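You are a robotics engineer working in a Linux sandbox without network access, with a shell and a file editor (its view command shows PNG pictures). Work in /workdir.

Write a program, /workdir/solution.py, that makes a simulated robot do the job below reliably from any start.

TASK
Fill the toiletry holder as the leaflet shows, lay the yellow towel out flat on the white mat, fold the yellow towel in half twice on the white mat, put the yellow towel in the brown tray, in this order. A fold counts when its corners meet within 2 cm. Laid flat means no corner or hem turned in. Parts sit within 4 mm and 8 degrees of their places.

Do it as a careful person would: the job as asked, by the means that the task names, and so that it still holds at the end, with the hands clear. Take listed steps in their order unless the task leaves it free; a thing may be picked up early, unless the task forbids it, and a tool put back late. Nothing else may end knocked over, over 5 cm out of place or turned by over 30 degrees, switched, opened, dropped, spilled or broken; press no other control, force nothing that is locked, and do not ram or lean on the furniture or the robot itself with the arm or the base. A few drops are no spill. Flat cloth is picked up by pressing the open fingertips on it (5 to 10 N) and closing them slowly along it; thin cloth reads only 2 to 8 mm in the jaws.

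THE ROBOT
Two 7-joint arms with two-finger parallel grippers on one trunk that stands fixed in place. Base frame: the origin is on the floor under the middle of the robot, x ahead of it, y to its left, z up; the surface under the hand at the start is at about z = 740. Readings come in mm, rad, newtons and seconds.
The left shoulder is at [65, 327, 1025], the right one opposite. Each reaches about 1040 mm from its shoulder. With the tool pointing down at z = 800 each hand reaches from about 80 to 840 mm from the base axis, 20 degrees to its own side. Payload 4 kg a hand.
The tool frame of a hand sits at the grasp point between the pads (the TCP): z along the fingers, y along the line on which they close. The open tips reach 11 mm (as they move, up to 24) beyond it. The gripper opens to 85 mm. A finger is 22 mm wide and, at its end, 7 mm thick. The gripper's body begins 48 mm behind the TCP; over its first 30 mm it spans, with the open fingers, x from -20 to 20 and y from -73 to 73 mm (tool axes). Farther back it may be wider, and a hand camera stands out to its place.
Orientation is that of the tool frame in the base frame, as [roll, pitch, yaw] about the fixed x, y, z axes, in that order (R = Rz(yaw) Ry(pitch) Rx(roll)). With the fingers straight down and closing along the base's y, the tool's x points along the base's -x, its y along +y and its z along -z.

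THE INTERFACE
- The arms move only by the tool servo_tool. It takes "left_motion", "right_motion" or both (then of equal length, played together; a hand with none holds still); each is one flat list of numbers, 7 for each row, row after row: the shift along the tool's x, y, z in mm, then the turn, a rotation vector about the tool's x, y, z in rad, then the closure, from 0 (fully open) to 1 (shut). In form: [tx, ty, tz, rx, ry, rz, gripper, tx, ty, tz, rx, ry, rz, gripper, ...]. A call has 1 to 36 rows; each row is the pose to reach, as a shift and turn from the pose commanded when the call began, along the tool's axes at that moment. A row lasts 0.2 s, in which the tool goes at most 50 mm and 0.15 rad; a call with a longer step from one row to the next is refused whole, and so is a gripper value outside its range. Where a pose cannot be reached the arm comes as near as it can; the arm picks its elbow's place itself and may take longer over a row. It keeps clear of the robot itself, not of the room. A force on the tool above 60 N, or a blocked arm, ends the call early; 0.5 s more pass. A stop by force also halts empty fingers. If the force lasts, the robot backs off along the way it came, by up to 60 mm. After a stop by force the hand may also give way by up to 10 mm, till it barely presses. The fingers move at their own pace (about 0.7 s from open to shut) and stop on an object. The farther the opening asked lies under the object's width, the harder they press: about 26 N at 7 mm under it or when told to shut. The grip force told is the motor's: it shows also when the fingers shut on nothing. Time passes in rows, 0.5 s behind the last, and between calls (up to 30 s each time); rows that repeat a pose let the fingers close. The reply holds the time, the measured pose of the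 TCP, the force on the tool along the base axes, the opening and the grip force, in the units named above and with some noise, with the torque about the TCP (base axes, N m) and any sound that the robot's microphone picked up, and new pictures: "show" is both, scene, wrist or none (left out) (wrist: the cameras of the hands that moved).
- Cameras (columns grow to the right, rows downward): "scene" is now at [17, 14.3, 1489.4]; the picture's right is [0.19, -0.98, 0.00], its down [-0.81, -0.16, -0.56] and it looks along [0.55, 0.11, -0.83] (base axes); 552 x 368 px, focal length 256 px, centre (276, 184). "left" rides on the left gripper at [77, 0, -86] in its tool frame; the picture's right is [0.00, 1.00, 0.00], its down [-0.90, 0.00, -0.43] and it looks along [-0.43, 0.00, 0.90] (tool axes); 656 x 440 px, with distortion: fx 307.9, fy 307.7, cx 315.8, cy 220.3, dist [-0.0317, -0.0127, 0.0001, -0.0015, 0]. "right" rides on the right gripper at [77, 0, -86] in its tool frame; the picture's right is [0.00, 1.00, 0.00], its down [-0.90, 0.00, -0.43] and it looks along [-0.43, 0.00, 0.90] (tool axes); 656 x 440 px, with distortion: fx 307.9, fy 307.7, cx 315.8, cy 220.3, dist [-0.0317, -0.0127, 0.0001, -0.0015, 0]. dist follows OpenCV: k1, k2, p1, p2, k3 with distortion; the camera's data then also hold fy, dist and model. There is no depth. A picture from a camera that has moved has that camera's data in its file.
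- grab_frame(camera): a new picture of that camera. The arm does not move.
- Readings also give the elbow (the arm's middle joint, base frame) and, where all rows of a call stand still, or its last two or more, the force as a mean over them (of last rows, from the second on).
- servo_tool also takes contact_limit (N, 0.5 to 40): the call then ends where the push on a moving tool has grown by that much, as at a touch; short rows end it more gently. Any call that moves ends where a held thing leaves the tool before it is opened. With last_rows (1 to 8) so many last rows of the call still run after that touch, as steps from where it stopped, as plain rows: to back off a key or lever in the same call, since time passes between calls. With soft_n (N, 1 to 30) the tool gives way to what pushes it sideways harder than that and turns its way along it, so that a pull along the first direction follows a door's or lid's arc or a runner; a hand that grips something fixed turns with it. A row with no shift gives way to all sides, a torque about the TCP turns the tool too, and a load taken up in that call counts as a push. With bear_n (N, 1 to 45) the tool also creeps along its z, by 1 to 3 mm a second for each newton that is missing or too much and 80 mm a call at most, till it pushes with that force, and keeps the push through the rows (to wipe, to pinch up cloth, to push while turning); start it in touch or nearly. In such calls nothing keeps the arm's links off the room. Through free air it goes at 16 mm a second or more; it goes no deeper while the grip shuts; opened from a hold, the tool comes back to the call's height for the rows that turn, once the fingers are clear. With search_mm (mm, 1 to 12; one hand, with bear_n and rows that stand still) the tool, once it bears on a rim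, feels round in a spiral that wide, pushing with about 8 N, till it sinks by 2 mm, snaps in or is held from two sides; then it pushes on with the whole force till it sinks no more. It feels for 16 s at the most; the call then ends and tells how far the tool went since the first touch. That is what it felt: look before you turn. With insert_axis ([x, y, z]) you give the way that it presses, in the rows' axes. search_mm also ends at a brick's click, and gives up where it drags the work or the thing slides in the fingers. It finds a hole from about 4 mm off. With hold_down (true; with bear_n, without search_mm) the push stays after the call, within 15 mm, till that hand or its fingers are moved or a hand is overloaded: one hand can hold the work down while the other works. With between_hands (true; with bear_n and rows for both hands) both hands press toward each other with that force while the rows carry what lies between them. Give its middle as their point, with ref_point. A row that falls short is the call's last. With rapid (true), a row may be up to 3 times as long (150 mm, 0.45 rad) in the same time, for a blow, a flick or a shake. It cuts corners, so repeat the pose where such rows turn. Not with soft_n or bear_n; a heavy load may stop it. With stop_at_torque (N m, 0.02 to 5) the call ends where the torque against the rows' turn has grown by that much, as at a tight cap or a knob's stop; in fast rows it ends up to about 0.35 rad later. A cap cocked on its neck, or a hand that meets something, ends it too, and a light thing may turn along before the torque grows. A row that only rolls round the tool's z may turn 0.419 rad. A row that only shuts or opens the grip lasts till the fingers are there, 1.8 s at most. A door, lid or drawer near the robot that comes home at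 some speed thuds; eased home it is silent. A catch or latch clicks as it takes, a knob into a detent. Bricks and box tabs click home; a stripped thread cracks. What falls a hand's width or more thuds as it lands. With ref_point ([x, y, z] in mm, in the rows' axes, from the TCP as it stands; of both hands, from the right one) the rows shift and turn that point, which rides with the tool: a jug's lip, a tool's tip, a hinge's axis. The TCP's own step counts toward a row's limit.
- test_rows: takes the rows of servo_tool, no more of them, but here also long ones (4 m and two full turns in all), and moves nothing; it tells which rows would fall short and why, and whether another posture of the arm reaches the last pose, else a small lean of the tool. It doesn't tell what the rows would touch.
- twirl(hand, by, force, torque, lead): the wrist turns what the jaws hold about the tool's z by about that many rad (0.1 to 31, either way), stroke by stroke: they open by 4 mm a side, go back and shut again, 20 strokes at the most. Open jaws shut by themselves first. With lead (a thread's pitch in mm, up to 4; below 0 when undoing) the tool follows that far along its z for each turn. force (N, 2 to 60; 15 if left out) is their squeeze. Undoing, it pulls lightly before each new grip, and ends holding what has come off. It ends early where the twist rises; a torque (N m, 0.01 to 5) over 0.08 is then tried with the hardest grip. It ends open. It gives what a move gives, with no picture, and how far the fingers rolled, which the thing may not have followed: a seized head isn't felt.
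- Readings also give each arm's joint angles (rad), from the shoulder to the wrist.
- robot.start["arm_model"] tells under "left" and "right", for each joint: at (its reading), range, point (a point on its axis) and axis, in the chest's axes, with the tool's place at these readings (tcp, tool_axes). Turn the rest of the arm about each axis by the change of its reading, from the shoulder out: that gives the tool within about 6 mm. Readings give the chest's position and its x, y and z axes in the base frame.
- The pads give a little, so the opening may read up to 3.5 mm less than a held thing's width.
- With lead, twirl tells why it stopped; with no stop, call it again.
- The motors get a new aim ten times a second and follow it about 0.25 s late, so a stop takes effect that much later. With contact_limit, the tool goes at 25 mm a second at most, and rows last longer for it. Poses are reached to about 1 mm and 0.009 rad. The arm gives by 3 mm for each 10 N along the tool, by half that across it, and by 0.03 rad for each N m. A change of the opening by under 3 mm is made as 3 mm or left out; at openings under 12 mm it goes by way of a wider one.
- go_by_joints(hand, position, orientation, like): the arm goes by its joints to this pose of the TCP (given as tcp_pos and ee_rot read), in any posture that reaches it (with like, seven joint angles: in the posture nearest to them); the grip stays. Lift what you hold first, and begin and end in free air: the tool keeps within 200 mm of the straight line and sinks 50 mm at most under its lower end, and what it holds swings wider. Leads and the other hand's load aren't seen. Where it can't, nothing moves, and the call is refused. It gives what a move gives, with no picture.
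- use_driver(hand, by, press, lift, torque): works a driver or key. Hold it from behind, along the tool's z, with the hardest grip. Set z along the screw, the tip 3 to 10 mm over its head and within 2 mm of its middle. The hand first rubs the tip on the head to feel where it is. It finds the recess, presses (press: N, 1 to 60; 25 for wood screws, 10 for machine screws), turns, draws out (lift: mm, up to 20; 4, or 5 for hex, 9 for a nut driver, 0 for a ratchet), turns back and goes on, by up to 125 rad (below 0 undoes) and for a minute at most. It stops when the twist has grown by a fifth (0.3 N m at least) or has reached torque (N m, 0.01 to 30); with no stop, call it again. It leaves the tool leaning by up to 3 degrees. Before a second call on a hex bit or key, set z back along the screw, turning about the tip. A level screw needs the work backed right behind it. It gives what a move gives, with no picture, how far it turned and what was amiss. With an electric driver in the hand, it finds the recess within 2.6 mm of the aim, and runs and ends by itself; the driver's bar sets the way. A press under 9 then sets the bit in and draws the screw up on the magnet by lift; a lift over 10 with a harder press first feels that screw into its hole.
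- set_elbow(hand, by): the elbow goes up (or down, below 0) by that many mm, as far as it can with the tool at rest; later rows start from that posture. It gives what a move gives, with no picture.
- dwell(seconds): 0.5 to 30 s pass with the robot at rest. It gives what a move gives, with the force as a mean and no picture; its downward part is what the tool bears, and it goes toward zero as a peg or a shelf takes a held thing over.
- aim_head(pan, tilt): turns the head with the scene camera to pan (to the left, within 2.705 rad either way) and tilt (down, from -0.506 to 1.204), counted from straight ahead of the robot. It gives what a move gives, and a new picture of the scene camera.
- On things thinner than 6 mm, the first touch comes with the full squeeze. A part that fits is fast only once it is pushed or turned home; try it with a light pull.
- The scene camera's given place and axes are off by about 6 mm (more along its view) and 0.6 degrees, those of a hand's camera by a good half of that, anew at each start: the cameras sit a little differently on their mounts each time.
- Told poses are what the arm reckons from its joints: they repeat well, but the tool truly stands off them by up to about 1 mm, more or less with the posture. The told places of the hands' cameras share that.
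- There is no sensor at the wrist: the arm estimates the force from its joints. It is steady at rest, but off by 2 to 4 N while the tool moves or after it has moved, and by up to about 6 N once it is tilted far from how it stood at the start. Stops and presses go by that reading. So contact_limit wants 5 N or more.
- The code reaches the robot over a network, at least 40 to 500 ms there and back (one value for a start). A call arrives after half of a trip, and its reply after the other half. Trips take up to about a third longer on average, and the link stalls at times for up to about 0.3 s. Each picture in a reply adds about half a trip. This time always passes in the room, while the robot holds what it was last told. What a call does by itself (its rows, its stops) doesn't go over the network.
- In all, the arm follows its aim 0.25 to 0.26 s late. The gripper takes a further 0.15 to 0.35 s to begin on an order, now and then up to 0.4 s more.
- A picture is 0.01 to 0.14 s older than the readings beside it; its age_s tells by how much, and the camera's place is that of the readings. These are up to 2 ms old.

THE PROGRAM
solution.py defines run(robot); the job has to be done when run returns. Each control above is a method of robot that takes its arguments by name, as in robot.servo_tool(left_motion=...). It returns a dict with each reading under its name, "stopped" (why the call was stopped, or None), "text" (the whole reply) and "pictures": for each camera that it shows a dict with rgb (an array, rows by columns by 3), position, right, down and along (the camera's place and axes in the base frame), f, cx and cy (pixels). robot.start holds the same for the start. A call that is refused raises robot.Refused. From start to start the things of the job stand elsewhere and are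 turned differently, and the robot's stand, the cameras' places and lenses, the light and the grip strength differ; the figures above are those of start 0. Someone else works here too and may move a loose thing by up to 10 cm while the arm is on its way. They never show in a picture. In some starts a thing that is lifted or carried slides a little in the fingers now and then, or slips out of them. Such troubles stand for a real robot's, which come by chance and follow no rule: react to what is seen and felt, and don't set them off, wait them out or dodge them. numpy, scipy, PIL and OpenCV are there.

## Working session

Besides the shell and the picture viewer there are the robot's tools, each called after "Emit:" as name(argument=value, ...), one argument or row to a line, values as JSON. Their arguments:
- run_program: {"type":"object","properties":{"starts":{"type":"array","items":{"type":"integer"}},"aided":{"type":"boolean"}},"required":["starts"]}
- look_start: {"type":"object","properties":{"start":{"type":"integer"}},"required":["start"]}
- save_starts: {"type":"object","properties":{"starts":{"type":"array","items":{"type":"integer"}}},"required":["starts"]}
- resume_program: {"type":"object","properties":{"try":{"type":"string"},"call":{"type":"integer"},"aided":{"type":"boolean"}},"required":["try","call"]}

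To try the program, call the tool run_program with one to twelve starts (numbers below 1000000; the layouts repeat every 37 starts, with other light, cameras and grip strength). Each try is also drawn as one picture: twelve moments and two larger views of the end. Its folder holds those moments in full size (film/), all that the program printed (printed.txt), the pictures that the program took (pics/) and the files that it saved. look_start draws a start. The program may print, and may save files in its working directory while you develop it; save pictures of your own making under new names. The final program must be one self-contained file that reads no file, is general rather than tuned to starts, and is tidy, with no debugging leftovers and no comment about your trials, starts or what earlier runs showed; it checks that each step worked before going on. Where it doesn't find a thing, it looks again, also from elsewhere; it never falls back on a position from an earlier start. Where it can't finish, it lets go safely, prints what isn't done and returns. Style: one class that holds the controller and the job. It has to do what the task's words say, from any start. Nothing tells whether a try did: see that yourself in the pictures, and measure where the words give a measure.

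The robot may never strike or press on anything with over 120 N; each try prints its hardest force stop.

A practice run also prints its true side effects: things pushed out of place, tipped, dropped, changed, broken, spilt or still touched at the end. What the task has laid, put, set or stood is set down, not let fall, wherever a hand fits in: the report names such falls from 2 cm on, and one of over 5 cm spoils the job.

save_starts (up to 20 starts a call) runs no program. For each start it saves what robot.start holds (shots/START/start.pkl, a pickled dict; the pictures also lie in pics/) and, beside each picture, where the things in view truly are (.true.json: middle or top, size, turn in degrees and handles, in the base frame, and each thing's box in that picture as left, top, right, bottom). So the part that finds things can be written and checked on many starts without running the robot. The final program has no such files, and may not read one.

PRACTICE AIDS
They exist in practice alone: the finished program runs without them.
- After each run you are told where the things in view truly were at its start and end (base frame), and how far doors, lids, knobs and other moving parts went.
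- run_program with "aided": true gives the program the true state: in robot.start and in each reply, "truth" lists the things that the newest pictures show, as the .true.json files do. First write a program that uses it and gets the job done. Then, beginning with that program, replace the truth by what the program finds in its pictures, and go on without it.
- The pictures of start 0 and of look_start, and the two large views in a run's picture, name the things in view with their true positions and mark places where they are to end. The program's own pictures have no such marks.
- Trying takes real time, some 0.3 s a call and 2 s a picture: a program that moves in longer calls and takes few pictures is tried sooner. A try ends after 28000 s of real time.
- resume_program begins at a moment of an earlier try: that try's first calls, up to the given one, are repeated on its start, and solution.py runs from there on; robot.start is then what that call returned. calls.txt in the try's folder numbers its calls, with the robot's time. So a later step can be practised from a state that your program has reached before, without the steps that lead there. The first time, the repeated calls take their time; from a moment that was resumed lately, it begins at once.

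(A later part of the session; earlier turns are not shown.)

```bash
cd /workdir && cat src/e_sight.py src/f_cloth.py src/g_fold.py src/h_tray.py src/z_run.py
```

```text
    # ---------------------------------------------------------------- seeing the towel

    def silhouette(self, view, near, within=280):
        """The towel's outline on the table, counter-clockwise with a point each mm, or None if it is not in view."""
        h, s, _ = np.moveaxis(view["hsv"], -1, 0)
        yellow = self.likeness(view, "towel") * (abs(wrap(h - COLOURS["towel"][0])) < 2 * COLOURS["towel"][1])
        core = self.mask(view, "towel") & (s > 0.38)
        if "holder" in self.seen:
            holder = self.seen["holder"]
            block = holder["place"] + rounded_box(np.add(HOLDER_SIZE, 8), 1, True) @ holder["turn"].T
            cover = np.zeros(core.shape, np.uint8)
            cv2.fillConvexPoly(cover, cv2.convexHull(self.project(view, block).round().astype(np.int32)), 1)
            yellow, core = yellow * (cover == 0), core & (cover == 0)
        half, level = 480, TABLE + 6
        yellow, core = (self.from_above(view, image, near, half, level, 1) for image in (yellow, core))
        _, labels = cv2.connectedComponents(cv2.erode(np.uint8(core > 0.5), np.ones((7, 7))))
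        weights = np.bincount(labels[half - within:half + within, half - within:half + within].ravel())[1:]
        if not weights.size or weights.max() < 0.06 * within ** 2:
            return None
        core = labels == weights.argmax() + 1
        cloth = (yellow > 0.42 * np.median(yellow[core])) & (cv2.dilate(np.uint8(core), np.ones((31, 31))) > 0)
        contours, _ = cv2.findContours(cv2.morphologyEx(np.uint8(cloth), cv2.MORPH_OPEN, np.ones((3, 3))),
                                       cv2.RETR_EXTERNAL, cv2.CHAIN_APPROX_NONE)
        contour = max(contours, key=cv2.contourArea)
        contour = contour[::1 if cv2.contourArea(contour, True) > 0 else -1, 0] + (np.array(near[:2]) - half)
        closed = gaussian_filter1d(contour, 1.5, axis=0, mode="wrap")[[*range(len(contour)), 0]]
        run = np.append(0, np.linalg.norm(np.diff(closed, axis=0), axis=1).cumsum())
        return np.array([np.interp(np.arange(run[-1]), run, coordinate) for coordinate in closed.T]).T

    @staticmethod
    def area(outline):
        return cv2.contourArea(outline.astype(np.float32))

    @staticmethod
    def box(outline):
        """The middle, axes and side lengths of the least rectangle round an outline; the first axis is nearest x."""
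        angle = wrap(cv2.minAreaRect(outline.astype(np.float32))[2], 90)
        axes = np.array([heading(angle), heading(angle + 90)])
        local = outline @ axes.T
        return (local.min(0) + local.max(0)) / 2 @ axes, axes, np.ptp(local, axis=0)

    def corners(self, outline):
        """The corners of a squarish outline: near right, far right, far left, near left."""
        axes = self.box(outline)[1]
        diagonals = np.array([[-1, -1], [1, -1], [1, 1], [-1, 1]]) @ axes
        return outline[(outline @ diagonals.T).argmax(0)] + 1.5 * diagonals

    @staticmethod
    def tips(outline):
        """The outline's pointed places, each with how far it is from a clean right angle."""
        def bend(arm):
            back, ahead = outline - np.roll(outline, arm, 0), np.roll(outline, -arm, 0) - outline
            return wrap(bearing(ahead.T) - bearing(back.T))

        sharp = bend(14)
        peaks = np.flatnonzero((sharp > 40) & (sharp == maximum_filter1d(sharp, 31, mode="wrap")))
        return peaks, (abs(sharp - 85) + abs(bend(40) - 88))[peaks] / 2

    def view_towel(self):
        """Look at the towel from high above, following it if it has been moved. Returns its outline."""
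        mat = self.seen["mat"]["place"][:2]
        elsewhere = [mat + offset for offset in ((-70, -380), (0, 0), (150, -330), (0, -650), (0, 300))]
        for _ in range(9):
            if self.towel is None and not elsewhere:
                break
            near = elsewhere.pop(0) if self.towel is None else self.towel
            hand = "left" if near[1] > -100 else "right"
            self.make_room(hand)
            self.travel(hand, self.vantage(hand, near, 1200))
            outline = self.silhouette(self.look(hand), near)
            self.towel = None if outline is None else self.box(outline)[0]
            if outline is not None and np.linalg.norm(self.towel - near) < 45:
                return outline
        raise Setback("the towel is not to be seen")

    def lies_as_seen(self, view, outline, point):
        """Whether a close view shows the towel's edge near a point where the outline has it."""
        distance = np.linalg.norm(outline - point[:2], axis=1)
        near = distance < distance.min() + 50
        inward = across((np.roll(outline, -3, 0) - np.roll(outline, 3, 0)).T).T[near] / 6
        agreed = []
        for depth in (8, -8):
            points = np.c_[outline[near] + depth * inward, np.full(near.sum(), TABLE + 6)]
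            yellow = self.sample(self.mask(view, "towel"), self.project(view, points)[None])[0] > 0.5
            agreed += list((yellow == (depth > 0))[~self.hidden(view, "towel", points)])
        return len(agreed) < 20 or np.mean(agreed) > 0.75

    # ---------------------------------------------------------------- handling cloth

    def carry(self, stages, **options):
        """Take the hands in step through stages, each a pose for each hand. Returns why they ended early, or None."""
        stages = [self.arrange(stage) for stage in stages]
        return self.follow({hand: [stage[hand] for stage in stages] for hand in stages[0]}, **options)

    def haul(self, stages, **options):
        """Carry cloth through stages."""
        stopped = self.carry(stages, **options)
        if stopped or any(self.width(hand) < 1.5 for hand in stages[0]):
            raise Setback(f"the towel has not come along: {stopped}")

    def pinch(self, grips, outline):
        """Press the open fingertips on the cloth and close them slowly along it."""
        grips = self.arrange(grips, pinching=True)
        self.carry([{hand: self.changed(grip, z=z) for hand, grip in grips.items()} for z in (930, 815)])
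        for hand, grip in grips.items():
            if not self.lies_as_seen(self.look(hand), outline, grip):
                raise Setback("the towel has moved")
        self.move({hand: [self.changed(grip, 24 * UP)] for hand, grip in grips.items()}, step=20, rest=0)
        self.follow({hand: [grip] for hand, grip in grips.items()}, step=5, contact_limit=7)
        start = max(grip[6] for grip in grips.values())
        openings = [start] * 3 + list(np.linspace(start, 13, int((start - 13) / 3.6) + 1)) + [0] * 3
        # A slight rise and fall keeps the rows from waiting for the fingers.
        self.play({hand: [self.changed(self.pose(hand), 0.3 * (i % 2) * UP, opening=opening)
                          for i, opening in enumerate(openings)] for hand in grips}, bear_n=8)
        self.play({hand: [self.changed(self.pose(hand), opening=0)] * 3 for hand in grips})
        if any(self.width(hand) < 1.5 for hand in grips):
            raise Setback("missed the towel")

    @staticmethod
    def abreast(middle, z, inward, apart, yaw, lean=0.0, opening=0.0):
        """Poses of both hands on a hem, the cloth lying toward the bearing inward."""
        return {hand: np.array([*(middle + side * apart / 2 * heading(inward + 90)), z, yaw,
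                                *(lean * heading(inward)), opening], float) for hand, side in zip(HANDS, (1, -1))}

    # ---------------------------------------------------------------- spreading the towel

    def towel_place(self):
        """Where the middle of the flat towel is to lie."""
        mat = self.seen["mat"]["place"]
        return mat[:2] + [0, -12]

    def hem_to_lift(self, outline):
        """The two places on the outline, left and right, by which the towel will hang best."""
        peaks, flaws = self.tips(outline)
        options = []
        if self.area(outline) > 0.55 * TOWEL ** 2:
            for left, left_flaw in zip(peaks, flaws):
                for right, right_flaw in zip(peaks, flaws):
                    hem = np.roll(outline, -left, 0)[:(right - left) % len(outline) + 1]
                    length, inward = np.linalg.norm(hem[-1] - hem[0]), across(unit(hem[-1] - hem[0]))
                    if 200 < length < TOWEL + 15 and len(hem) < length + 60 and abs(bearing(inward)) < 125:
                        options.append((left_flaw + right_flaw + max(TOWEL - 10 - length, 0) / 2, left, right))
        if not options:
            middle, axes, sides = self.box(outline)
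            for inward in np.array([[1], [-1]]) * axes[sides.argmax()]:
                end = peaks[(outline[peaks] - middle) @ inward < -0.2 * sides.max()]
                if len(end) > 1 and abs(bearing(inward)) < 135:
                    order = end[np.argsort(outline[end] @ across(inward))]
                    options.append((abs(outline[end, 1].mean()), order[-1], order[0]))
        if not options:
            raise Setback("no hem of the towel shows")
        return min(options)[1:]

    def spread(self, outline):
        """Lift the towel by two corners, draw the hem taut, and lay the towel down on the mat."""
        grips = {}
        for hand, corner, way in zip(HANDS, self.hem_to_lift(outline), (-1, 1)):
            side = np.roll(outline, -corner, 0)[[8 * way, 28 * way, 45 * way]]
            inward = unit(side[2] - side[0])
            grips[hand] = np.array([*(side[1] + 11 * way * across(inward)), TABLE + 4, bearing(inward), 0, 0, 40])
        hem = grips["left"][:2] - grips["right"][:2]
        inward = bearing(heading(grips["left"][3]) + heading(grips["right"][3]))
        yaw = 90 if inward < 0 else -90
        for grip in grips.values():
            grip[3] += yaw
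        self.pinch(grips, outline)
        near = self.towel_place() - [TOWEL / 2, 0]
        apart = np.clip(np.linalg.norm(hem) - 6, 190, TOWEL - 30)
        middle = (self.pose("left")[:2] + self.pose("right")[:2]) / 2
        self.haul([{hand: self.changed(self.pose(hand), z=830) for hand in HANDS},
                   self.abreast(middle, 960, bearing(hem) - 90, apart, inward + yaw),
                   self.abreast((middle + near + [150, 0]) / 2, 1040, (bearing(hem) - 90) / 2, apart, inward / 2 + yaw),
                   self.abreast(near + [220, 0], 1040, 0, apart, yaw, 15)], step=36)
        self.carry([self.abreast(near + [220, 0], 1040, 0, TOWEL - 16, yaw, 15)], step=4, contact_limit=6)
        apart = np.linalg.norm(self.pose("left")[:2] - self.pose("right")[:2]) - 5
        self.haul([self.abreast(near + [x, 0], z, 0, apart, yaw, lean) for x, z, lean in (
            (310, 1025, 28), (305, 995, 28), (270, 970, 25), (175, 890, 15), (95, 810, 5), (54, 775, 0))], step=30, rest=0)
        self.haul([self.abreast(near + [x, 0], z, 0, apart, yaw) for x, z in ((61, 760), (71, 747))], step=10, rest=0)
        self.carry([self.abreast(near + [x, 0], z, 0, apart, yaw, 0, opening) for x, z, opening in (
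            *((71 - 5 * i, 745, 10 * i) for i in range(1, 6)), (39, 745, 50), (39, 790, 50), (39, 900, 50))], rest=0)
        self.towel = self.towel_place()

    # ---------------------------------------------------------------- folding the towel

    def corner_near(self, view, expected, outward):
        """The towel's corner that points outward near where it is expected."""
        outline = self.silhouette(view, expected, 45)
        near = [] if outline is None else outline[np.linalg.norm(outline - expected, axis=1) < 40]
        if len(near) < 20:
            raise Setback("the towel has slid away")
        return near[(near @ outward).argmax()] + 1.5 * outward

    def fold(self, outline, layers):
        """Carry a hem over onto the opposite one: the left hem of the flat towel, the near end of the strip."""
        def stage(middle, way, z, lean, opening=0.0):
            poses = self.abreast(middle, TABLE + z, bearing(way), apart, bearing(way) + 90, lean, opening)
            if layers == 2:
                poses["left"][4:6] -= 12 * across(way)
                poses["right"][3:6] += [-180, *(12 * across(way))]
            return poses

        P = PAR[layers]
        inset = P['inset']
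        left, right, right_goal, left_goal = np.roll(self.corners(outline), -1 - layers, 0)
        way = across(unit(right - left))
        apart = max(np.linalg.norm(left - right) - 2 * inset, 108)
        start, goal = right + (inset + apart / 2) * across(way), (left_goal + right_goal) / 2
        self.pinch(stage(start + (P['W'] / 2 - P['out']) * way, way, 4 * layers, P['lean'], P['W']), outline)
        self.haul([stage(start + share * (goal - start), way, z, lean)
                   for share, z, lean in ((0.07, 35, 6), (0.27, 80, 5), (0.51, P['peak'], 0), (0.72, 85, 0))], step=20, rest=2)
        left_goal = self.corner_near(self.look("left"), left_goal, way + across(way))
        right_goal = self.corner_near(self.look("right"), right_goal, way - across(way))
        log('   goals', left_goal, right_goal)
        way = across(unit(right_goal - left_goal))
        goal = (left_goal + right_goal) / 2 if layers == 1 else right_goal + (inset + apart / 2) * across(way)
        goal += P['shear'] * across(way) - P['short'] * way
        self.haul([stage(goal + s * way, way, z, lean) for s, z, lean in P['land']], step=20)
        self.carry([stage(goal, way, *P['land'][-1][1:], P['open'])] * 3, rest=0)
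        self.carry([stage(goal + s * way, way, z, lean, P['open']) for s, z, lean in P['iron']], step=12, rest=0)
        self.carry([{hand: self.changed(self.pose(hand), z=900) for hand in HANDS}])
        self.towel = (3 * (left_goal + right_goal) + left + right) / 8

    # ---------------------------------------------------------------- putting the towel away

    def view_tray(self):
        """Look at the tray from high above, following it if it has been moved. Returns the view."""
        mat = self.seen["mat"]["place"]
        elsewhere = [mat + offset for offset in ((150, -330, 0), (-50, -450, 0), (200, -600, 0), (200, -50, 0))]
        self.make_room("right")
        for _ in range(7):
            if "tray" not in self.seen and not elsewhere:
                break
            near = self.seen.pop("tray")["place"] if "tray" in self.seen else elsewhere.pop(0)
            self.travel("right", self.vantage("right", near, 1200))
            view = self.look("right")
            tray = self.find(view, "tray", near, 260)
            if tray:
                self.seen["tray"] = tray
                if np.linalg.norm(tray["place"][:2] - near[:2]) < 45:
                    return view
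        raise Setback("the tray is not to be seen")

    def put_in_tray(self, outline):
        """Lift the folded towel by its last crease and lay it down in the tray."""
        def stage(point, way, z, lean, opening=0.0):
            return {"right": np.array([*point, TABLE + z, bearing(way) - 90, *(lean * way), opening])}

        P = PAR[3]
        middle, axes, sides = self.box(outline)
        way = axes[0]
        crease = middle - sides[0] / 2 * way
        self.make_room("right")
        self.pinch(stage(crease + P['inside'] * way, way, 14, 12, P['W']), outline)
        self.haul([stage(crease + s * way, way, z, lean) for s, z, lean in P['lift']], step=20)
        self.look("right")
        tray = self.seen["tray"]
        way = heading(wrap(bearing(tray["turn"][:, 0]), 90))
        self.haul([stage(tray["place"][:2] + 75 * way, way, 185, 15)], step=25)
        self.look("right"); self.look("scene")
        self.haul([stage(tray["place"][:2] + s * way, way, z, lean) for s, z, lean in P['lay']], step=15)
        s, z, lean = P['lay'][-1]
        self.carry([stage(tray["place"][:2] + s * way, way, z, lean, P['open'])] * 3, rest=0)
        self.carry([{"right": self.changed(self.pose("right"), z=900)}], step=20)
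        self.towel = tray["place"][:2]
    # ---------------------------------------------------------------- the job

    def run(self):
        for hand in ("right", "left"):
            self.take_posture(hand)
        self.fill_holder()
        self.look("left")


def run(robot):
    Job(robot).run()
```

```bash
cd /workdir && cat dev/mk.sh dev/harness.py dev/x_tow.py dev/x_f.py dev/x_t.py dev/res.py dev/lg.sh dev/ort.py; cat /tmp/p.py
```

```text
#!/bin/bash
# mk.sh [experiment file] : build solution.py ; without argument the clean program
cd /workdir
if [ -z "$1" ]; then cat src/*.py > solution.py; else cat src/*.py $1 dev/harness.py > solution.py; fi
python3 -m py_compile solution.py && wc -l solution.py


# ======== development harness
import pickle, time, functools, traceback
np.set_printoptions(precision=1, suppress=True, linewidth=250)
_log = open('log.txt', 'w')
def log(*a):
    print(*a, file=_log, flush=True)
def _short(x):
    if isinstance(x, dict):
        if 'hsv' in x: return '<%s %s>' % (x['camera'], x.get('n'))
        if 'place' in x and 'turn' in x: return '{%s yaw %.1f tilt %.1f %s}' % (x['place'], bearing(x['turn'][:, 0]), np.degrees(np.arccos(min(1, x['turn'][2, 2]))), ' '.join('%s %.2f' % (k, x[k]) for k in ('score', 'support') if k in x))
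        return '{' + ', '.join('%s: %s' % (k, _short(v)) for k, v in x.items()) + '}'
    if isinstance(x, (list, tuple)): return '[' + ', '.join(_short(v) for v in x[:8]) + ']'
    if isinstance(x, np.ndarray): return str(x).replace('\n', '') if x.size < 17 else '<arr>'
    if isinstance(x, float): return '%.2f' % x
    return '<fn>' if callable(x) else str(x)
class Proxy:
    def __init__(s, r): s.r = r; s.start = r.start; s.Refused = r.Refused; s.n = 0; s.tape = []; s.truth = {}; s.t0 = time.time(); s.see(r.start)
    def see(s, rep):
        T = rep.get('truth', []); T = T['things'] if isinstance(T, dict) else T
        for t in T:
            if t['name'] == 'yellow towel' and s.truth.get(t['name']) != t: log('      TOWEL', np.array(t['own_corners']).astype(int).tolist(), t['lies_open'], t['top_z'])
            elif t['name'] in s.truth and 'foot_top_z' in t and 'foot_top_z' in s.truth[t['name']] and s.truth[t['name']]['centre'] != t['centre']: log('      TRUE', t['name'], t['centre'], t['yaw'], t['tilt'])
            if t['name'] not in s.truth or 'centre' in t or 'centre' not in s.truth[t['name']]: s.truth[t['name']] = t
    def __getattr__(s, name):
        def f(**kw):
            rep = getattr(s.r, name)(**kw); s.n += 1
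            hs = [h for h in HANDS if h + '_motion' in kw or kw.get('hand') == h]
            log(s.n, name[:5], {k: v for k, v in kw.items() if 'motion' not in k and k not in ('like', 'orientation', 'position')} or '', ' | '.join('%s n%d p%s F%s w%s g%s' % (h[0], len(kw.get(h + '_motion', [])) // 7, rep[h + '_tcp_pos'], rep[h + '_ft_force'], rep[h + '_gripper_width'], rep[h + '_grip_force']) for h in hs), (rep.get('stopped') or '')[:70].replace('stopped in ','').replace('the force on the tool changed by as much','touch'), rep.get('clock'), int(time.time() - s.t0))
            for l in rep['text'].split('\n'):
                if not l.startswith(('clock', 'left_', 'right_', 'left joints', 'right joints', 'chest', 'head', 'truth')) and l.strip() and l!='taken' and l!=rep.get('stopped'): log('    >', l[:260])
            s.see(rep)
            return rep
        return f
def _trace(name):
    f = getattr(Job, name)
    def g(self, *a, **k):
        try: r = f(self, *a, **k)
        except Setback as e:
            log('  !', name, _short(a), e); raise
        log('  .', name, _short(a), '->', _short(r)); return r
    setattr(Job, name, g)
for _n in TRACE: _trace(_n)
_look = Job.look
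def _look2(self, c):
    v = _look(self, c); v['n'] = self.robot.n; return v
Job.look = _look2
def run(robot):
    j = Job(Proxy(robot))
    try: main(j)
    except Exception: traceback.print_exc(file=_log); print(traceback.format_exc()[-120:])
    log('mount', {k: v.round(2).tolist() for k, v in j.mount.items()}); _log.flush()
TRACE=['hem_to_lift','lies_as_seen','calibrate']
def sides(j,o):
    C=j.corners(o); log('  OUT area %.2f'%(j.area(o)/290**2),'corners',C.round().tolist(),np.linalg.norm(C-np.roll(C,-1,0),axis=1).round(),'tips',j.tips(o)[1].round())
def begin(j):
    for h in ('right','left'): j.take_posture(h)
    j.search(['holder','mat','tray',*LEAFLET][:2]+list(LEAFLET)); j.calibrate('left','holder')
    j.make_room('right'); near=j.seen['mat']['place'][:2]+[100,-330]
    j.travel('right',j.vantage('right',near,1200)); j.seen['tray']=j.find(j.look('right'),'tray',np.append(near,750),250)
    j.calibrate('right','tray'); log('SEEN',_short(j.seen))
def main(j):
    begin(j)
    for k in range(2):
        o=j.view_towel(); sides(j,o); j.spread(o)
    o=j.view_towel(); sides(j,o)
TRACE=[]
PAR={1:dict(inset=12,W=38,out=3,lean=6,peak=125,short=35,shear=6,land=[(-10,34,0),(0,19,0)],open=50,iron=[(15,19,8),(60,19,10),(66,40,10)]),
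     2:dict(inset=19,W=38,out=3,lean=9,peak=125,short=28,shear=0,land=[(-10,44,5),(0,29,10)],open=50,iron=[(15,29,12),(55,29,12),(60,50,12)])}
def main(j):
    restore(j)
    for k in (2,):
        o=j.view_towel(); sides(j,o); j.fold(o,k)
    o=j.view_towel(); sides(j,o)
TRACE=[]
def rel(j,way,tag):
    T=np.array(j.robot.truth['yellow towel']['own_corners']); d=T[:,:2]-T[T[:,2].argmin(),:2]
    print(tag,'along',(d@way).round(),'side',(d@across(way)).round(),'z',T[:,2],'w',j.width('right'))
def transfer(self,outline,P):
    def stage(point, way, z, lean, opening=0.0):
        return {"right": np.array([*point, TABLE + z, bearing(way) + P['yaw'], *(lean * way), opening])}
    middle, axes, sides = self.box(outline); way = axes[0]; at=middle+np.array(P['at'])@axes
    self.make_room("right"); rel(self,way,'before')
    self.pinch(stage(at, way, 14, P['lean'], P['W']), outline); rel(self,way,'pinched')
    self.haul([stage(at + s * way, way, z, lean) for s, z, lean in P['lift']], step=20)
    self.look("right"); rel(self,way,'lifted')
    tray = self.seen["tray"]; way = heading(wrap(bearing(tray["turn"][:, 0]), 90)); c=tray["place"][:2]+P['at'][1]*across(way)
    self.haul([stage(c + s * way, way, z, lean) for s, z, lean in P['lay']], step=18); self.look("right"); rel(self,way,'laid')
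    s, z, lean = P['lay'][-1]
    self.carry([stage(c + s * way, way, z, lean, P['open'])] * 3, rest=0)
    self.carry([{"right": self.changed(self.pose("right"), z=860)}], step=20); self.look("right"); rel(self,way,'free')
def main(j):
    restore(j); j.towel=np.array([612,86.]); j.view_of('right',j.robot.grab_frame(camera='right')['pictures']['right'])
    o=j.view_towel(); transfer(j,o,P)
# res.py run : code that restores the job's knowledge for a resumed try
import sys; exec(open('/workdir/dev/off.py').read())
run=sys.argv[1]; s=int(run.split('start')[1]); L=open(f'/workdir/runs/{run}/log.txt').read().split('\n')
m=[l for l in L if l.startswith('mount')][0][6:]; seen={}
for n,t in truth(s).items():
    k=n.split()[0] if 'bottle' in n else next((k for k in('soap','holder','mat','tray') if k in n and 'goal' not in n),None)
    if k: seen[k]=(t.get('centre',t.get('top'))[:2]+[{'mat':741,'tray':752}.get(k) or t['centre'][2]],t['yaw']+90*(k in('mat','tray')))
print(f'''
def restore(j):
    j.mount={{k:np.array(v) for k,v in {m}.items()}}
    j.seen={{k:dict(place=np.array(p,float),turn=turn(y*UP)) for k,(p,y) in {seen}.items()}}
    for h in HANDS: j.opening[h]=0 if j.state[h+'_grip_force']>4 else j.width(h)
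    j.towel=j.seen['mat']['place'][:2]
def sides(j,o):
    C=j.corners(o); log('  OUT area %.2f'%(j.area(o)/290**2),'corners',C.round().tolist(),np.linalg.norm(C-np.roll(C,-1,0),axis=1).round(),'tips',j.tips(o)[1].round())
    T=np.array(j.robot.truth['yellow towel']['own_corners'])[:,:2]; print('gaps',sorted(int(round(np.linalg.norm(T[i]-T[k]))) for i in range(4) for k in range(i)),T.astype(int).tolist())
''')
#!/bin/bash
# lg.sh run [from-pattern] : compact log
for f in /workdir/runs/$1*/log.txt; do echo "== $f"; sed -n "/${2:-SEEN}/,\$p" $f | grep -v "^  File\|^    [a-z~^ ]*[~^]\|^    [a-z]\|^SEEN\|grab_\|^mount\|Traceback" | sed 's/servo//; s/\.0\b//g; s/, /,/g' | cut -c1-${3:-230}; done
# ort.py run... : orthophotos of the high views of the towel
exec(open('/workdir/dev/t8.py').read().split("if __name__")[0])
ims=[]; cols=int(sys.argv[1])
for run in sys.argv[2:]:
    run,*sel=run.split(':'); P=pics(run); L=open(f'/workdir/runs/{run}/log.txt').read().split('\n'); j=Job(R); T=None; n=None; out=[]
    m=[l for l in L if l.startswith('mount')]
    if m: j.mount={k:np.array(v) for k,v in eval(m[0][6:]).items()}
    for c in HANDS:
        f=[f for k,f in P.items() if c in f]
        if f: j.view_of(c,load(f[0]))
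    for l in L:
        if 'TOWEL' in l: T=np.array(eval(l[l.index('['):l.rindex(']')+1]))
        if re.match(r'\d+ grab_',l): n=int(l.split()[0])
        if 'OUT' in l: out.append((n,T))
    for n,T in ([out[int(k)] for k in sel[0].split(',')] if sel else out):
        c='left' if 'left' in P[n] else 'right'
        ims.append(draw(j,j.view_of(c,load(P[n])),T[:,:2].mean(0),half=200,extra=T)); cv2.putText(ims[-1],f'{run} {n}',(4,395),0,0.45,(200,0,0))
sheet(ims,cols)
P=dict(at=(-25,-22),yaw=-90,lean=0,W=76,open=80,lift=[(0,120,0)],lay=[(30,120,20),(30,88,20),(-15,50,20),(-35,30,5),(-25,21,0)])
```

```bash
cd /workdir && cat src/c_vision.py
```

```text
    # ---------------------------------------------------------------- cameras

    def look(self, camera):
        reply = self.robot.grab_frame(camera=camera)
        self.state.update(reply)
        return self.view_of(camera, reply["pictures"][camera])

    def view_of(self, camera, picture):
        """A picture in white light, with its camera's data."""
        dist = picture.get("dist")
        view = {"camera": camera, "origin": np.array(picture["position"], float),
                "axes": np.array([picture[k] for k in ("right", "down", "along")], float).T,
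                "focal": np.array([picture["f"], picture.get("fy") or picture["f"]], float),
                "centre": np.array([picture["cx"], picture["cy"]], float),
                "dist": np.zeros(5) if dist is None else np.array(dist, float)}
        rgb = cv2.GaussianBlur(np.asarray(picture["rgb"], np.float32) / 255, (0, 0), 0.6)
        if camera not in self.gain:
            table = self.from_above(view, rgb, (650, 50), 600, TABLE, 8).reshape(-1, 3)
            table = table[table[:, 1] > 0.24]
            redness = table[:, 0] / table[:, 1]
            self.gain[camera] = TABLE_RGB / np.median(table[redness < np.percentile(redness, 8) + 0.05], axis=0)
        view["rgb"] = (rgb * self.gain[camera]).astype(np.float32)
        view["hsv"] = cv2.cvtColor(view["rgb"], cv2.COLOR_RGB2HSV)
        return view

    def lens(self, view, mount=None):
        """The camera's place and axes, corrected for how it sits on its mount."""
        mount = self.mount[view["camera"]] if mount is None else mount
        return view["origin"] + view["axes"] @ mount[:3], view["axes"] @ turn(mount[3:])

    def project(self, view, points, mount=None):
        origin, axes = self.lens(view, mount)
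        local = (points - origin) @ axes
        x, y = np.moveaxis(local[..., :2] / np.maximum(local[..., 2:], 1e-3), -1, 0).clip(-1.6, 1.6)
        k1, k2, p1, p2, k3 = view["dist"]
        r = np.minimum(x * x + y * y, 2.0)
        radial = 1 + r * (k1 + r * (k2 + r * k3))
        return view["centre"] + view["focal"] * np.stack(
            [x * radial + 2 * p1 * x * y + p2 * (r + 2 * x * x), y * radial + p1 * (r + 2 * y * y) + 2 * p2 * x * y], -1)

    def onto(self, view, pixel, z):
        """Where the ray through a pixel meets the level z."""
        origin, axes = self.lens(view)
        flat = ((np.asarray(pixel, float) - view["centre"]) / view["focal"]).reshape(1, 1, 2)
        ray = axes @ np.append(cv2.undistortPoints(flat, np.eye(3), view["dist"]), 1)
        return origin + ray * (z - origin[2]) / min(ray[2], -1e-3)

    @staticmethod
    def sample(image, pixels, outside=0.0):
        return cv2.remap(np.asarray(image, np.float32), pixels.astype(np.float32), None, cv2.INTER_LINEAR,
                         borderMode=cv2.BORDER_CONSTANT, borderValue=(outside,) * 3)

    def from_above(self, view, image, middle, half, z, scale, outside=0.0):
        """The image laid on the level z; columns run along x and rows along y."""
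        steps = np.arange(-round(half / scale), round(half / scale) + 1) * scale
        x, y = np.meshgrid(middle[0] + steps, middle[1] + steps)
        return self.sample(image, self.project(view, np.stack([x, y, np.full_like(x, z, float)], -1)), outside)

    @staticmethod
    def mask(view, name):
        hue, tolerance, pale, strong, dark = COLOURS[name]
        h, s, v = np.moveaxis(view["hsv"], -1, 0)
        mask = (abs(wrap(h - hue)) <= tolerance) & (s >= pale) & (s <= strong) & (v >= dark)
        if name == "orange":
            mask |= (abs(h - 29) <= 4) & (s > 0.5) & (v >= dark)  # yellower where the light falls on it
        if name == "holder" and mask.any():
            mask &= v > 0.66 * np.percentile(v[mask], 80)  # its recesses are darker
        return mask

    @staticmethod
    def likeness(view, name):
        """An image that drops at the outline of the named thing."""
        rgb = view["rgb"]
        if name == "mat":
            return rgb[..., 0] / 2
        chroma = rgb.max(-1) - rgb.min(-1)
        off = np.radians(abs(wrap(view["hsv"][..., 0] - COLOURS[name][0])))
        if name in ("holder", "towel", "tray"):
            return chroma * np.cos(off)
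        return np.maximum(chroma * (np.cos(off) - 1.5 * np.sin(off)), -0.02)

    # ---------------------------------------------------------------- finding rigid things

    @staticmethod
    def rests(name):
        """For each side that a thing can lie on, the upright one first, the turns that it can have."""
        half, full = range(0, 180, 10), range(0, 360, 12)
        sides = {"soap": [((0, 0, 0), half), ((90, 0, 0), half), ((0, 90, 0), half)],
                 "holder": [((0, 0, 0), range(0, 360, 4))], "tray": [((0, 0, 0), range(-45, 45, 4))],
                 "mat": [((0, 0, 0), range(-12, 13, 3))]}.get(name, [((0, 0, 0), [0]), ((0, 90, 0), full)])
        return [[turn(yaw * UP) @ turn(side) for yaw in yaws] for side, yaws in sides]

    @staticmethod
    def recess(name):
        """The rim of a part's recess, in the holder's frame."""
        if name == "soap":
            rim = np.array([[26, 11, 0], [-26, 11, 0], [-26, -11, 0], [26, -11, 0]])
        else:
            rim = ring(17, 0)
        return rim + [*LEAFLET[name], HOLDER_SIZE[2] / 2]

    def spot(self, view, name, rests, near, within):
        """The place and turn at which the thing's silhouette best covers its colour, or None."""
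        mask = self.mask(view, name)
        blobs = cv2.morphologyEx(mask.astype(np.uint8), cv2.MORPH_CLOSE, np.ones((5, 5)))
        _, _, stats, middles = cv2.connectedComponentsWithStats(blobs)
        hidden = (view["hsv"][..., 2] < 0.22) & (view["hsv"][..., 1] < 0.25)
        for other in LEAFLET:
            hidden |= self.mask(view, other)
        evidence = np.where(hidden & ~mask, 0.3, mask)
        cloud = np.vstack(self.shapes[name])
        size = np.linalg.norm(cloud, axis=1).max()
        origin = self.lens(view)[0]
        best, tried = (0.3, None), 0
        for i in np.argsort(-stats[1:, cv2.CC_STAT_AREA])[:12] + 1:
            guess = self.onto(view, middles[i], TABLE + min(cloud[:, 2].max(), 40))
            area = stats[i, cv2.CC_STAT_AREA] * (np.linalg.norm(guess - origin) / view["focal"][0]) ** 2
            astray = near is not None and np.linalg.norm(guess[:2] - near[:2]) > within
            if astray or not (280 < guess[0] < 1050 and abs(guess[1]) < 850) or area < 0.08 * size ** 2:
                continue
            scale = max(size / 45, 1.5)
            shown = self.from_above(view, evidence, guess, 3 * size, guess[2], scale, 0.3)
            for rest in rests:
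                place = np.append(guess[:2], TABLE - (cloud @ rest.T)[:, 2].min())
                stencil = self.stencil(name, place, rest, origin, guess[2], scale, round(2 * size / scale))
                _, score, _, at = cv2.minMaxLoc(cv2.matchTemplate(shown, stencil, cv2.TM_CCORR))
                if score > best[0]:
                    shift = (np.array(at) - (len(shown) - len(stencil)) / 2) * scale
                    best = (score, {"place": place + [*shift, 0], "turn": rest, "score": score,
                                    "covered": score * np.sum(stencil > 0)})
            tried += 1
            if tried == 4:
                break
        return best[1]

    def stencil(self, name, place, rest, origin, z, scale, half):
        """Weights for a thing's shadow on the level z, cast from the camera: plus inside, minus around."""
        def fill(points, value):
            rays = place + points @ rest.T - origin
            shadow = (origin + rays * (z - origin[2]) / rays[:, 2:])[:, :2]
            corners = np.round(((shadow - place[:2]) / scale + half) * 8).astype(np.int32)
            cv2.fillConvexPoly(inside, cv2.convexHull(corners), value, shift=3)

        inside = np.zeros((2 * half + 1, 2 * half + 1), np.uint8)
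        for part in self.shapes[name]:
            fill(part[part[:, 2] > 0] if name == "holder" else part, 1)
        around = cv2.dilate(inside, np.ones((9, 9)))
        if name == "holder":
            for part in LEAFLET:
                fill(self.recess(part), 0)
        around -= inside
        if name in BOTTLES and rest[2, 2] < 0.7:
            fill(np.vstack([ring(16, -LABEL / 2), ring(16, LABEL / 2)]), 0)
        return (inside / max(inside.sum(), 1) - around / max(around.sum(), 1)).astype(np.float32)

    def outline(self, view, name, place, rest):
        """Points of the thing, in its own frame, that lie on its outline, with the outline's outward normals."""
        def trace(cloud, sign=1):
            pixels = self.project(view, place + cloud @ rest.T)
            hull = cv2.convexHull(pixels.astype(np.float32), returnPoints=False).ravel()
            for a, b in zip(hull, np.roll(hull, -1)):
                side = pixels[b] - pixels[a]
                count = int(min(np.linalg.norm(side), 600) / 3) + 1
                for t in (np.arange(count) + 0.5) / count:
                    points.append(cloud[a] + t * (cloud[b] - cloud[a]))
                    normals.append(-sign * unit(across(side)))
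            return pixels[hull].astype(np.float32)

        points, normals = [], []
        hulls = [trace(part) for part in self.shapes[name]]
        pixels = self.project(view, place + np.array(points) @ rest.T)
        keep = [all(cv2.pointPolygonTest(hull, tuple(p), True) < 0.5 for hull in hulls) for p in pixels]
        if name == "holder":
            for part in LEAFLET:
                if part not in self.filled:
                    trace(self.recess(part), -1)
        points, normals = np.array(points), np.array(normals)
        keep = np.append(keep, np.ones(len(points) - len(keep), bool))
        if name in BOTTLES:  # the glossy foot of a standing bottle mirrors the table
            keep &= points[:, 2] > -30 if rest[2, 2] > 0.7 else abs(points[:, 2]) > LABEL / 2
        keep &= ~self.hidden(view, name, place + points @ rest.T)
        return points[keep], normals[keep]

    def hidden(self, view, name, points):
        """Which points lie outside the picture, behind the fingers, or behind a part other than the named one."""
        pixels, origin = self.project(view, points), self.lens(view)[0]
        _, saturation, value = self.sample(view["hsv"], pixels[None])[0].T
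        hidden = (value < 0.2) | ((value < 0.34) & (saturation < 0.15))
        for other, part in self.seen.items():
            if other in LEAFLET and other != name:
                cloud = part["place"] + np.vstack(self.shapes[other]) @ part["turn"].T
                hull = cv2.convexHull(self.project(view, cloud).astype(np.float32))
                behind = np.linalg.norm(points - origin, axis=1) > np.linalg.norm(part["place"] - origin) - 15
                hidden[behind] |= np.array([cv2.pointPolygonTest(hull, tuple(p), True) > -2 for p in pixels[behind]], bool)
        return hidden

    def edges(self, view, name, pixels, normals, reach):
        """For each pixel: how far along its normal the thing's edge lies, and how clear it is (0 to 1)."""
        steps = np.arange(-reach - 1, reach + 1.1, 0.5)
        rays = pixels[:, None] + steps[:, None] * normals[:, None]
        profile = self.sample(self.likeness(view, name), rays, np.nan)
        drop = np.nan_to_num(profile[:, :-4] - profile[:, 4:])
        rows, k = np.arange(len(drop)), drop[:, 1:-1].argmax(1) + 1
        before, peak, after = drop[rows, k - 1], drop[rows, k], drop[rows, k + 1]
        offset = steps[k + 2] + np.clip(0.25 * (after - before) / np.maximum(2 * peak - before - after, 1e-6), -0.5, 0.5)
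        within = self.sample(self.mask(view, name), (pixels + (offset - 3)[:, None] * normals)[None])[0] > 0.5
        beyond = self.sample(view["hsv"], (pixels + (offset + 3)[:, None] * normals)[None])[0]
        finger = (beyond[:, 2] < 0.27) & (beyond[:, 1] < 0.18)
        clear = within & ~finger & (peak >= np.maximum(before, after)) & (peak > 0.015)
        return offset, clear * np.minimum(peak / 0.06, 1)

    def fit(self, views, name, thing, loose=(20, 20, 0.3, 0.1, 0.1, 10), reaches=(7, 4, 2.5, 2.5), axes=np.eye(3),
            calibrate=False):
        """Lay the thing's outline on the edges in the views.

        loose tells how far it may shift along and turn about the axes. With calibrate, the camera's
        seat on its mount is fitted too.
        """
        camera = views[0]["camera"]
        spread = np.array([*loose, 0.5] + ([3, 3, 5, 0.4, 0.4, 0.4] if calibrate else []), float)

        def unpack(x):
            change = x * spread
            return (thing["place"] + axes @ change[:3], turn(axes @ change[3:6]) @ thing["turn"], change[6],
                    change[7:] if calibrate else None)

        def gaps(x):
            place, rest, swell, mount = unpack(x)
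            return np.concatenate([
                weight * (((self.project(view, place + points @ rest.T, mount) - goal) * normals).sum(1) + swell)
                for view, points, normals, goal, weight in marks])

        def misfit(x):
            gap = gaps(x)
            return np.append(2.5 * x, np.sign(gap) * tolerance * np.sqrt(np.log1p((gap / tolerance) ** 2)))

        x = np.zeros(len(spread))
        x[7:] = self.mount[camera][:len(x) - 7] / spread[7:]
        for reach in reaches:
            place, rest = unpack(x)[:2]
            marks, total, tolerance = [], 0, max(reach / 3, 0.8)
            for view in views:
                points, normals = self.outline(view, name, place, rest)
                if len(points):
                    pixels = self.project(view, place + points @ rest.T)
                    offset, weight = self.edges(view, name, pixels, normals, reach)
                    goal, good = pixels + offset[:, None] * normals, weight > 0
                    marks.append((view, points[good], normals[good], goal[good], weight[good]))
                    total += len(points)
            if total < 8:
                return dict(thing, support=0)
            x = least_squares(misfit, x, max_nfev=15).x
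            if calibrate:
                self.mount[camera] = unpack(x)[3]
        place, rest = unpack(x)[:2]
        return dict(thing, place=place, turn=rest, support=(abs(gaps(x)) < 1).sum() / total)

    def grounded(self, name, thing):
        """The thing with its lowest point on the table."""
        lowest = (np.vstack(self.shapes[name]) @ thing["turn"].T)[:, 2].min()
        return dict(thing, place=np.append(thing["place"][:2], TABLE - lowest))

    def find(self, view, name, near=None, within=170):
        """The thing's place and turn as one view shows them, or None."""
        options = []
        for side, rests in enumerate(self.rests(name)):
            guess = self.spot(view, name, rests, near, within)
            if guess is None:
                continue
            thing = self.fit([view], name, guess)
            if name in LEAFLET and near is not None and thing["support"] < 0.5 and guess["score"] > 0.55:
                propped = self.fit([view], name, guess, (20, 20, 20, 10, 10, 10), (12, 7, 4, 2.5))
                if propped["support"] > thing["support"] + 0.25:
                    thing = propped
            options.append(dict(thing, merit=thing["score"] + thing["support"] - 0.2 * (side > 0)))
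        return max((thing for thing in options if thing["merit"] > 0.75), default=None,
                   key=lambda thing: thing["merit"] + 0.5 * np.log(thing["covered"]))
```

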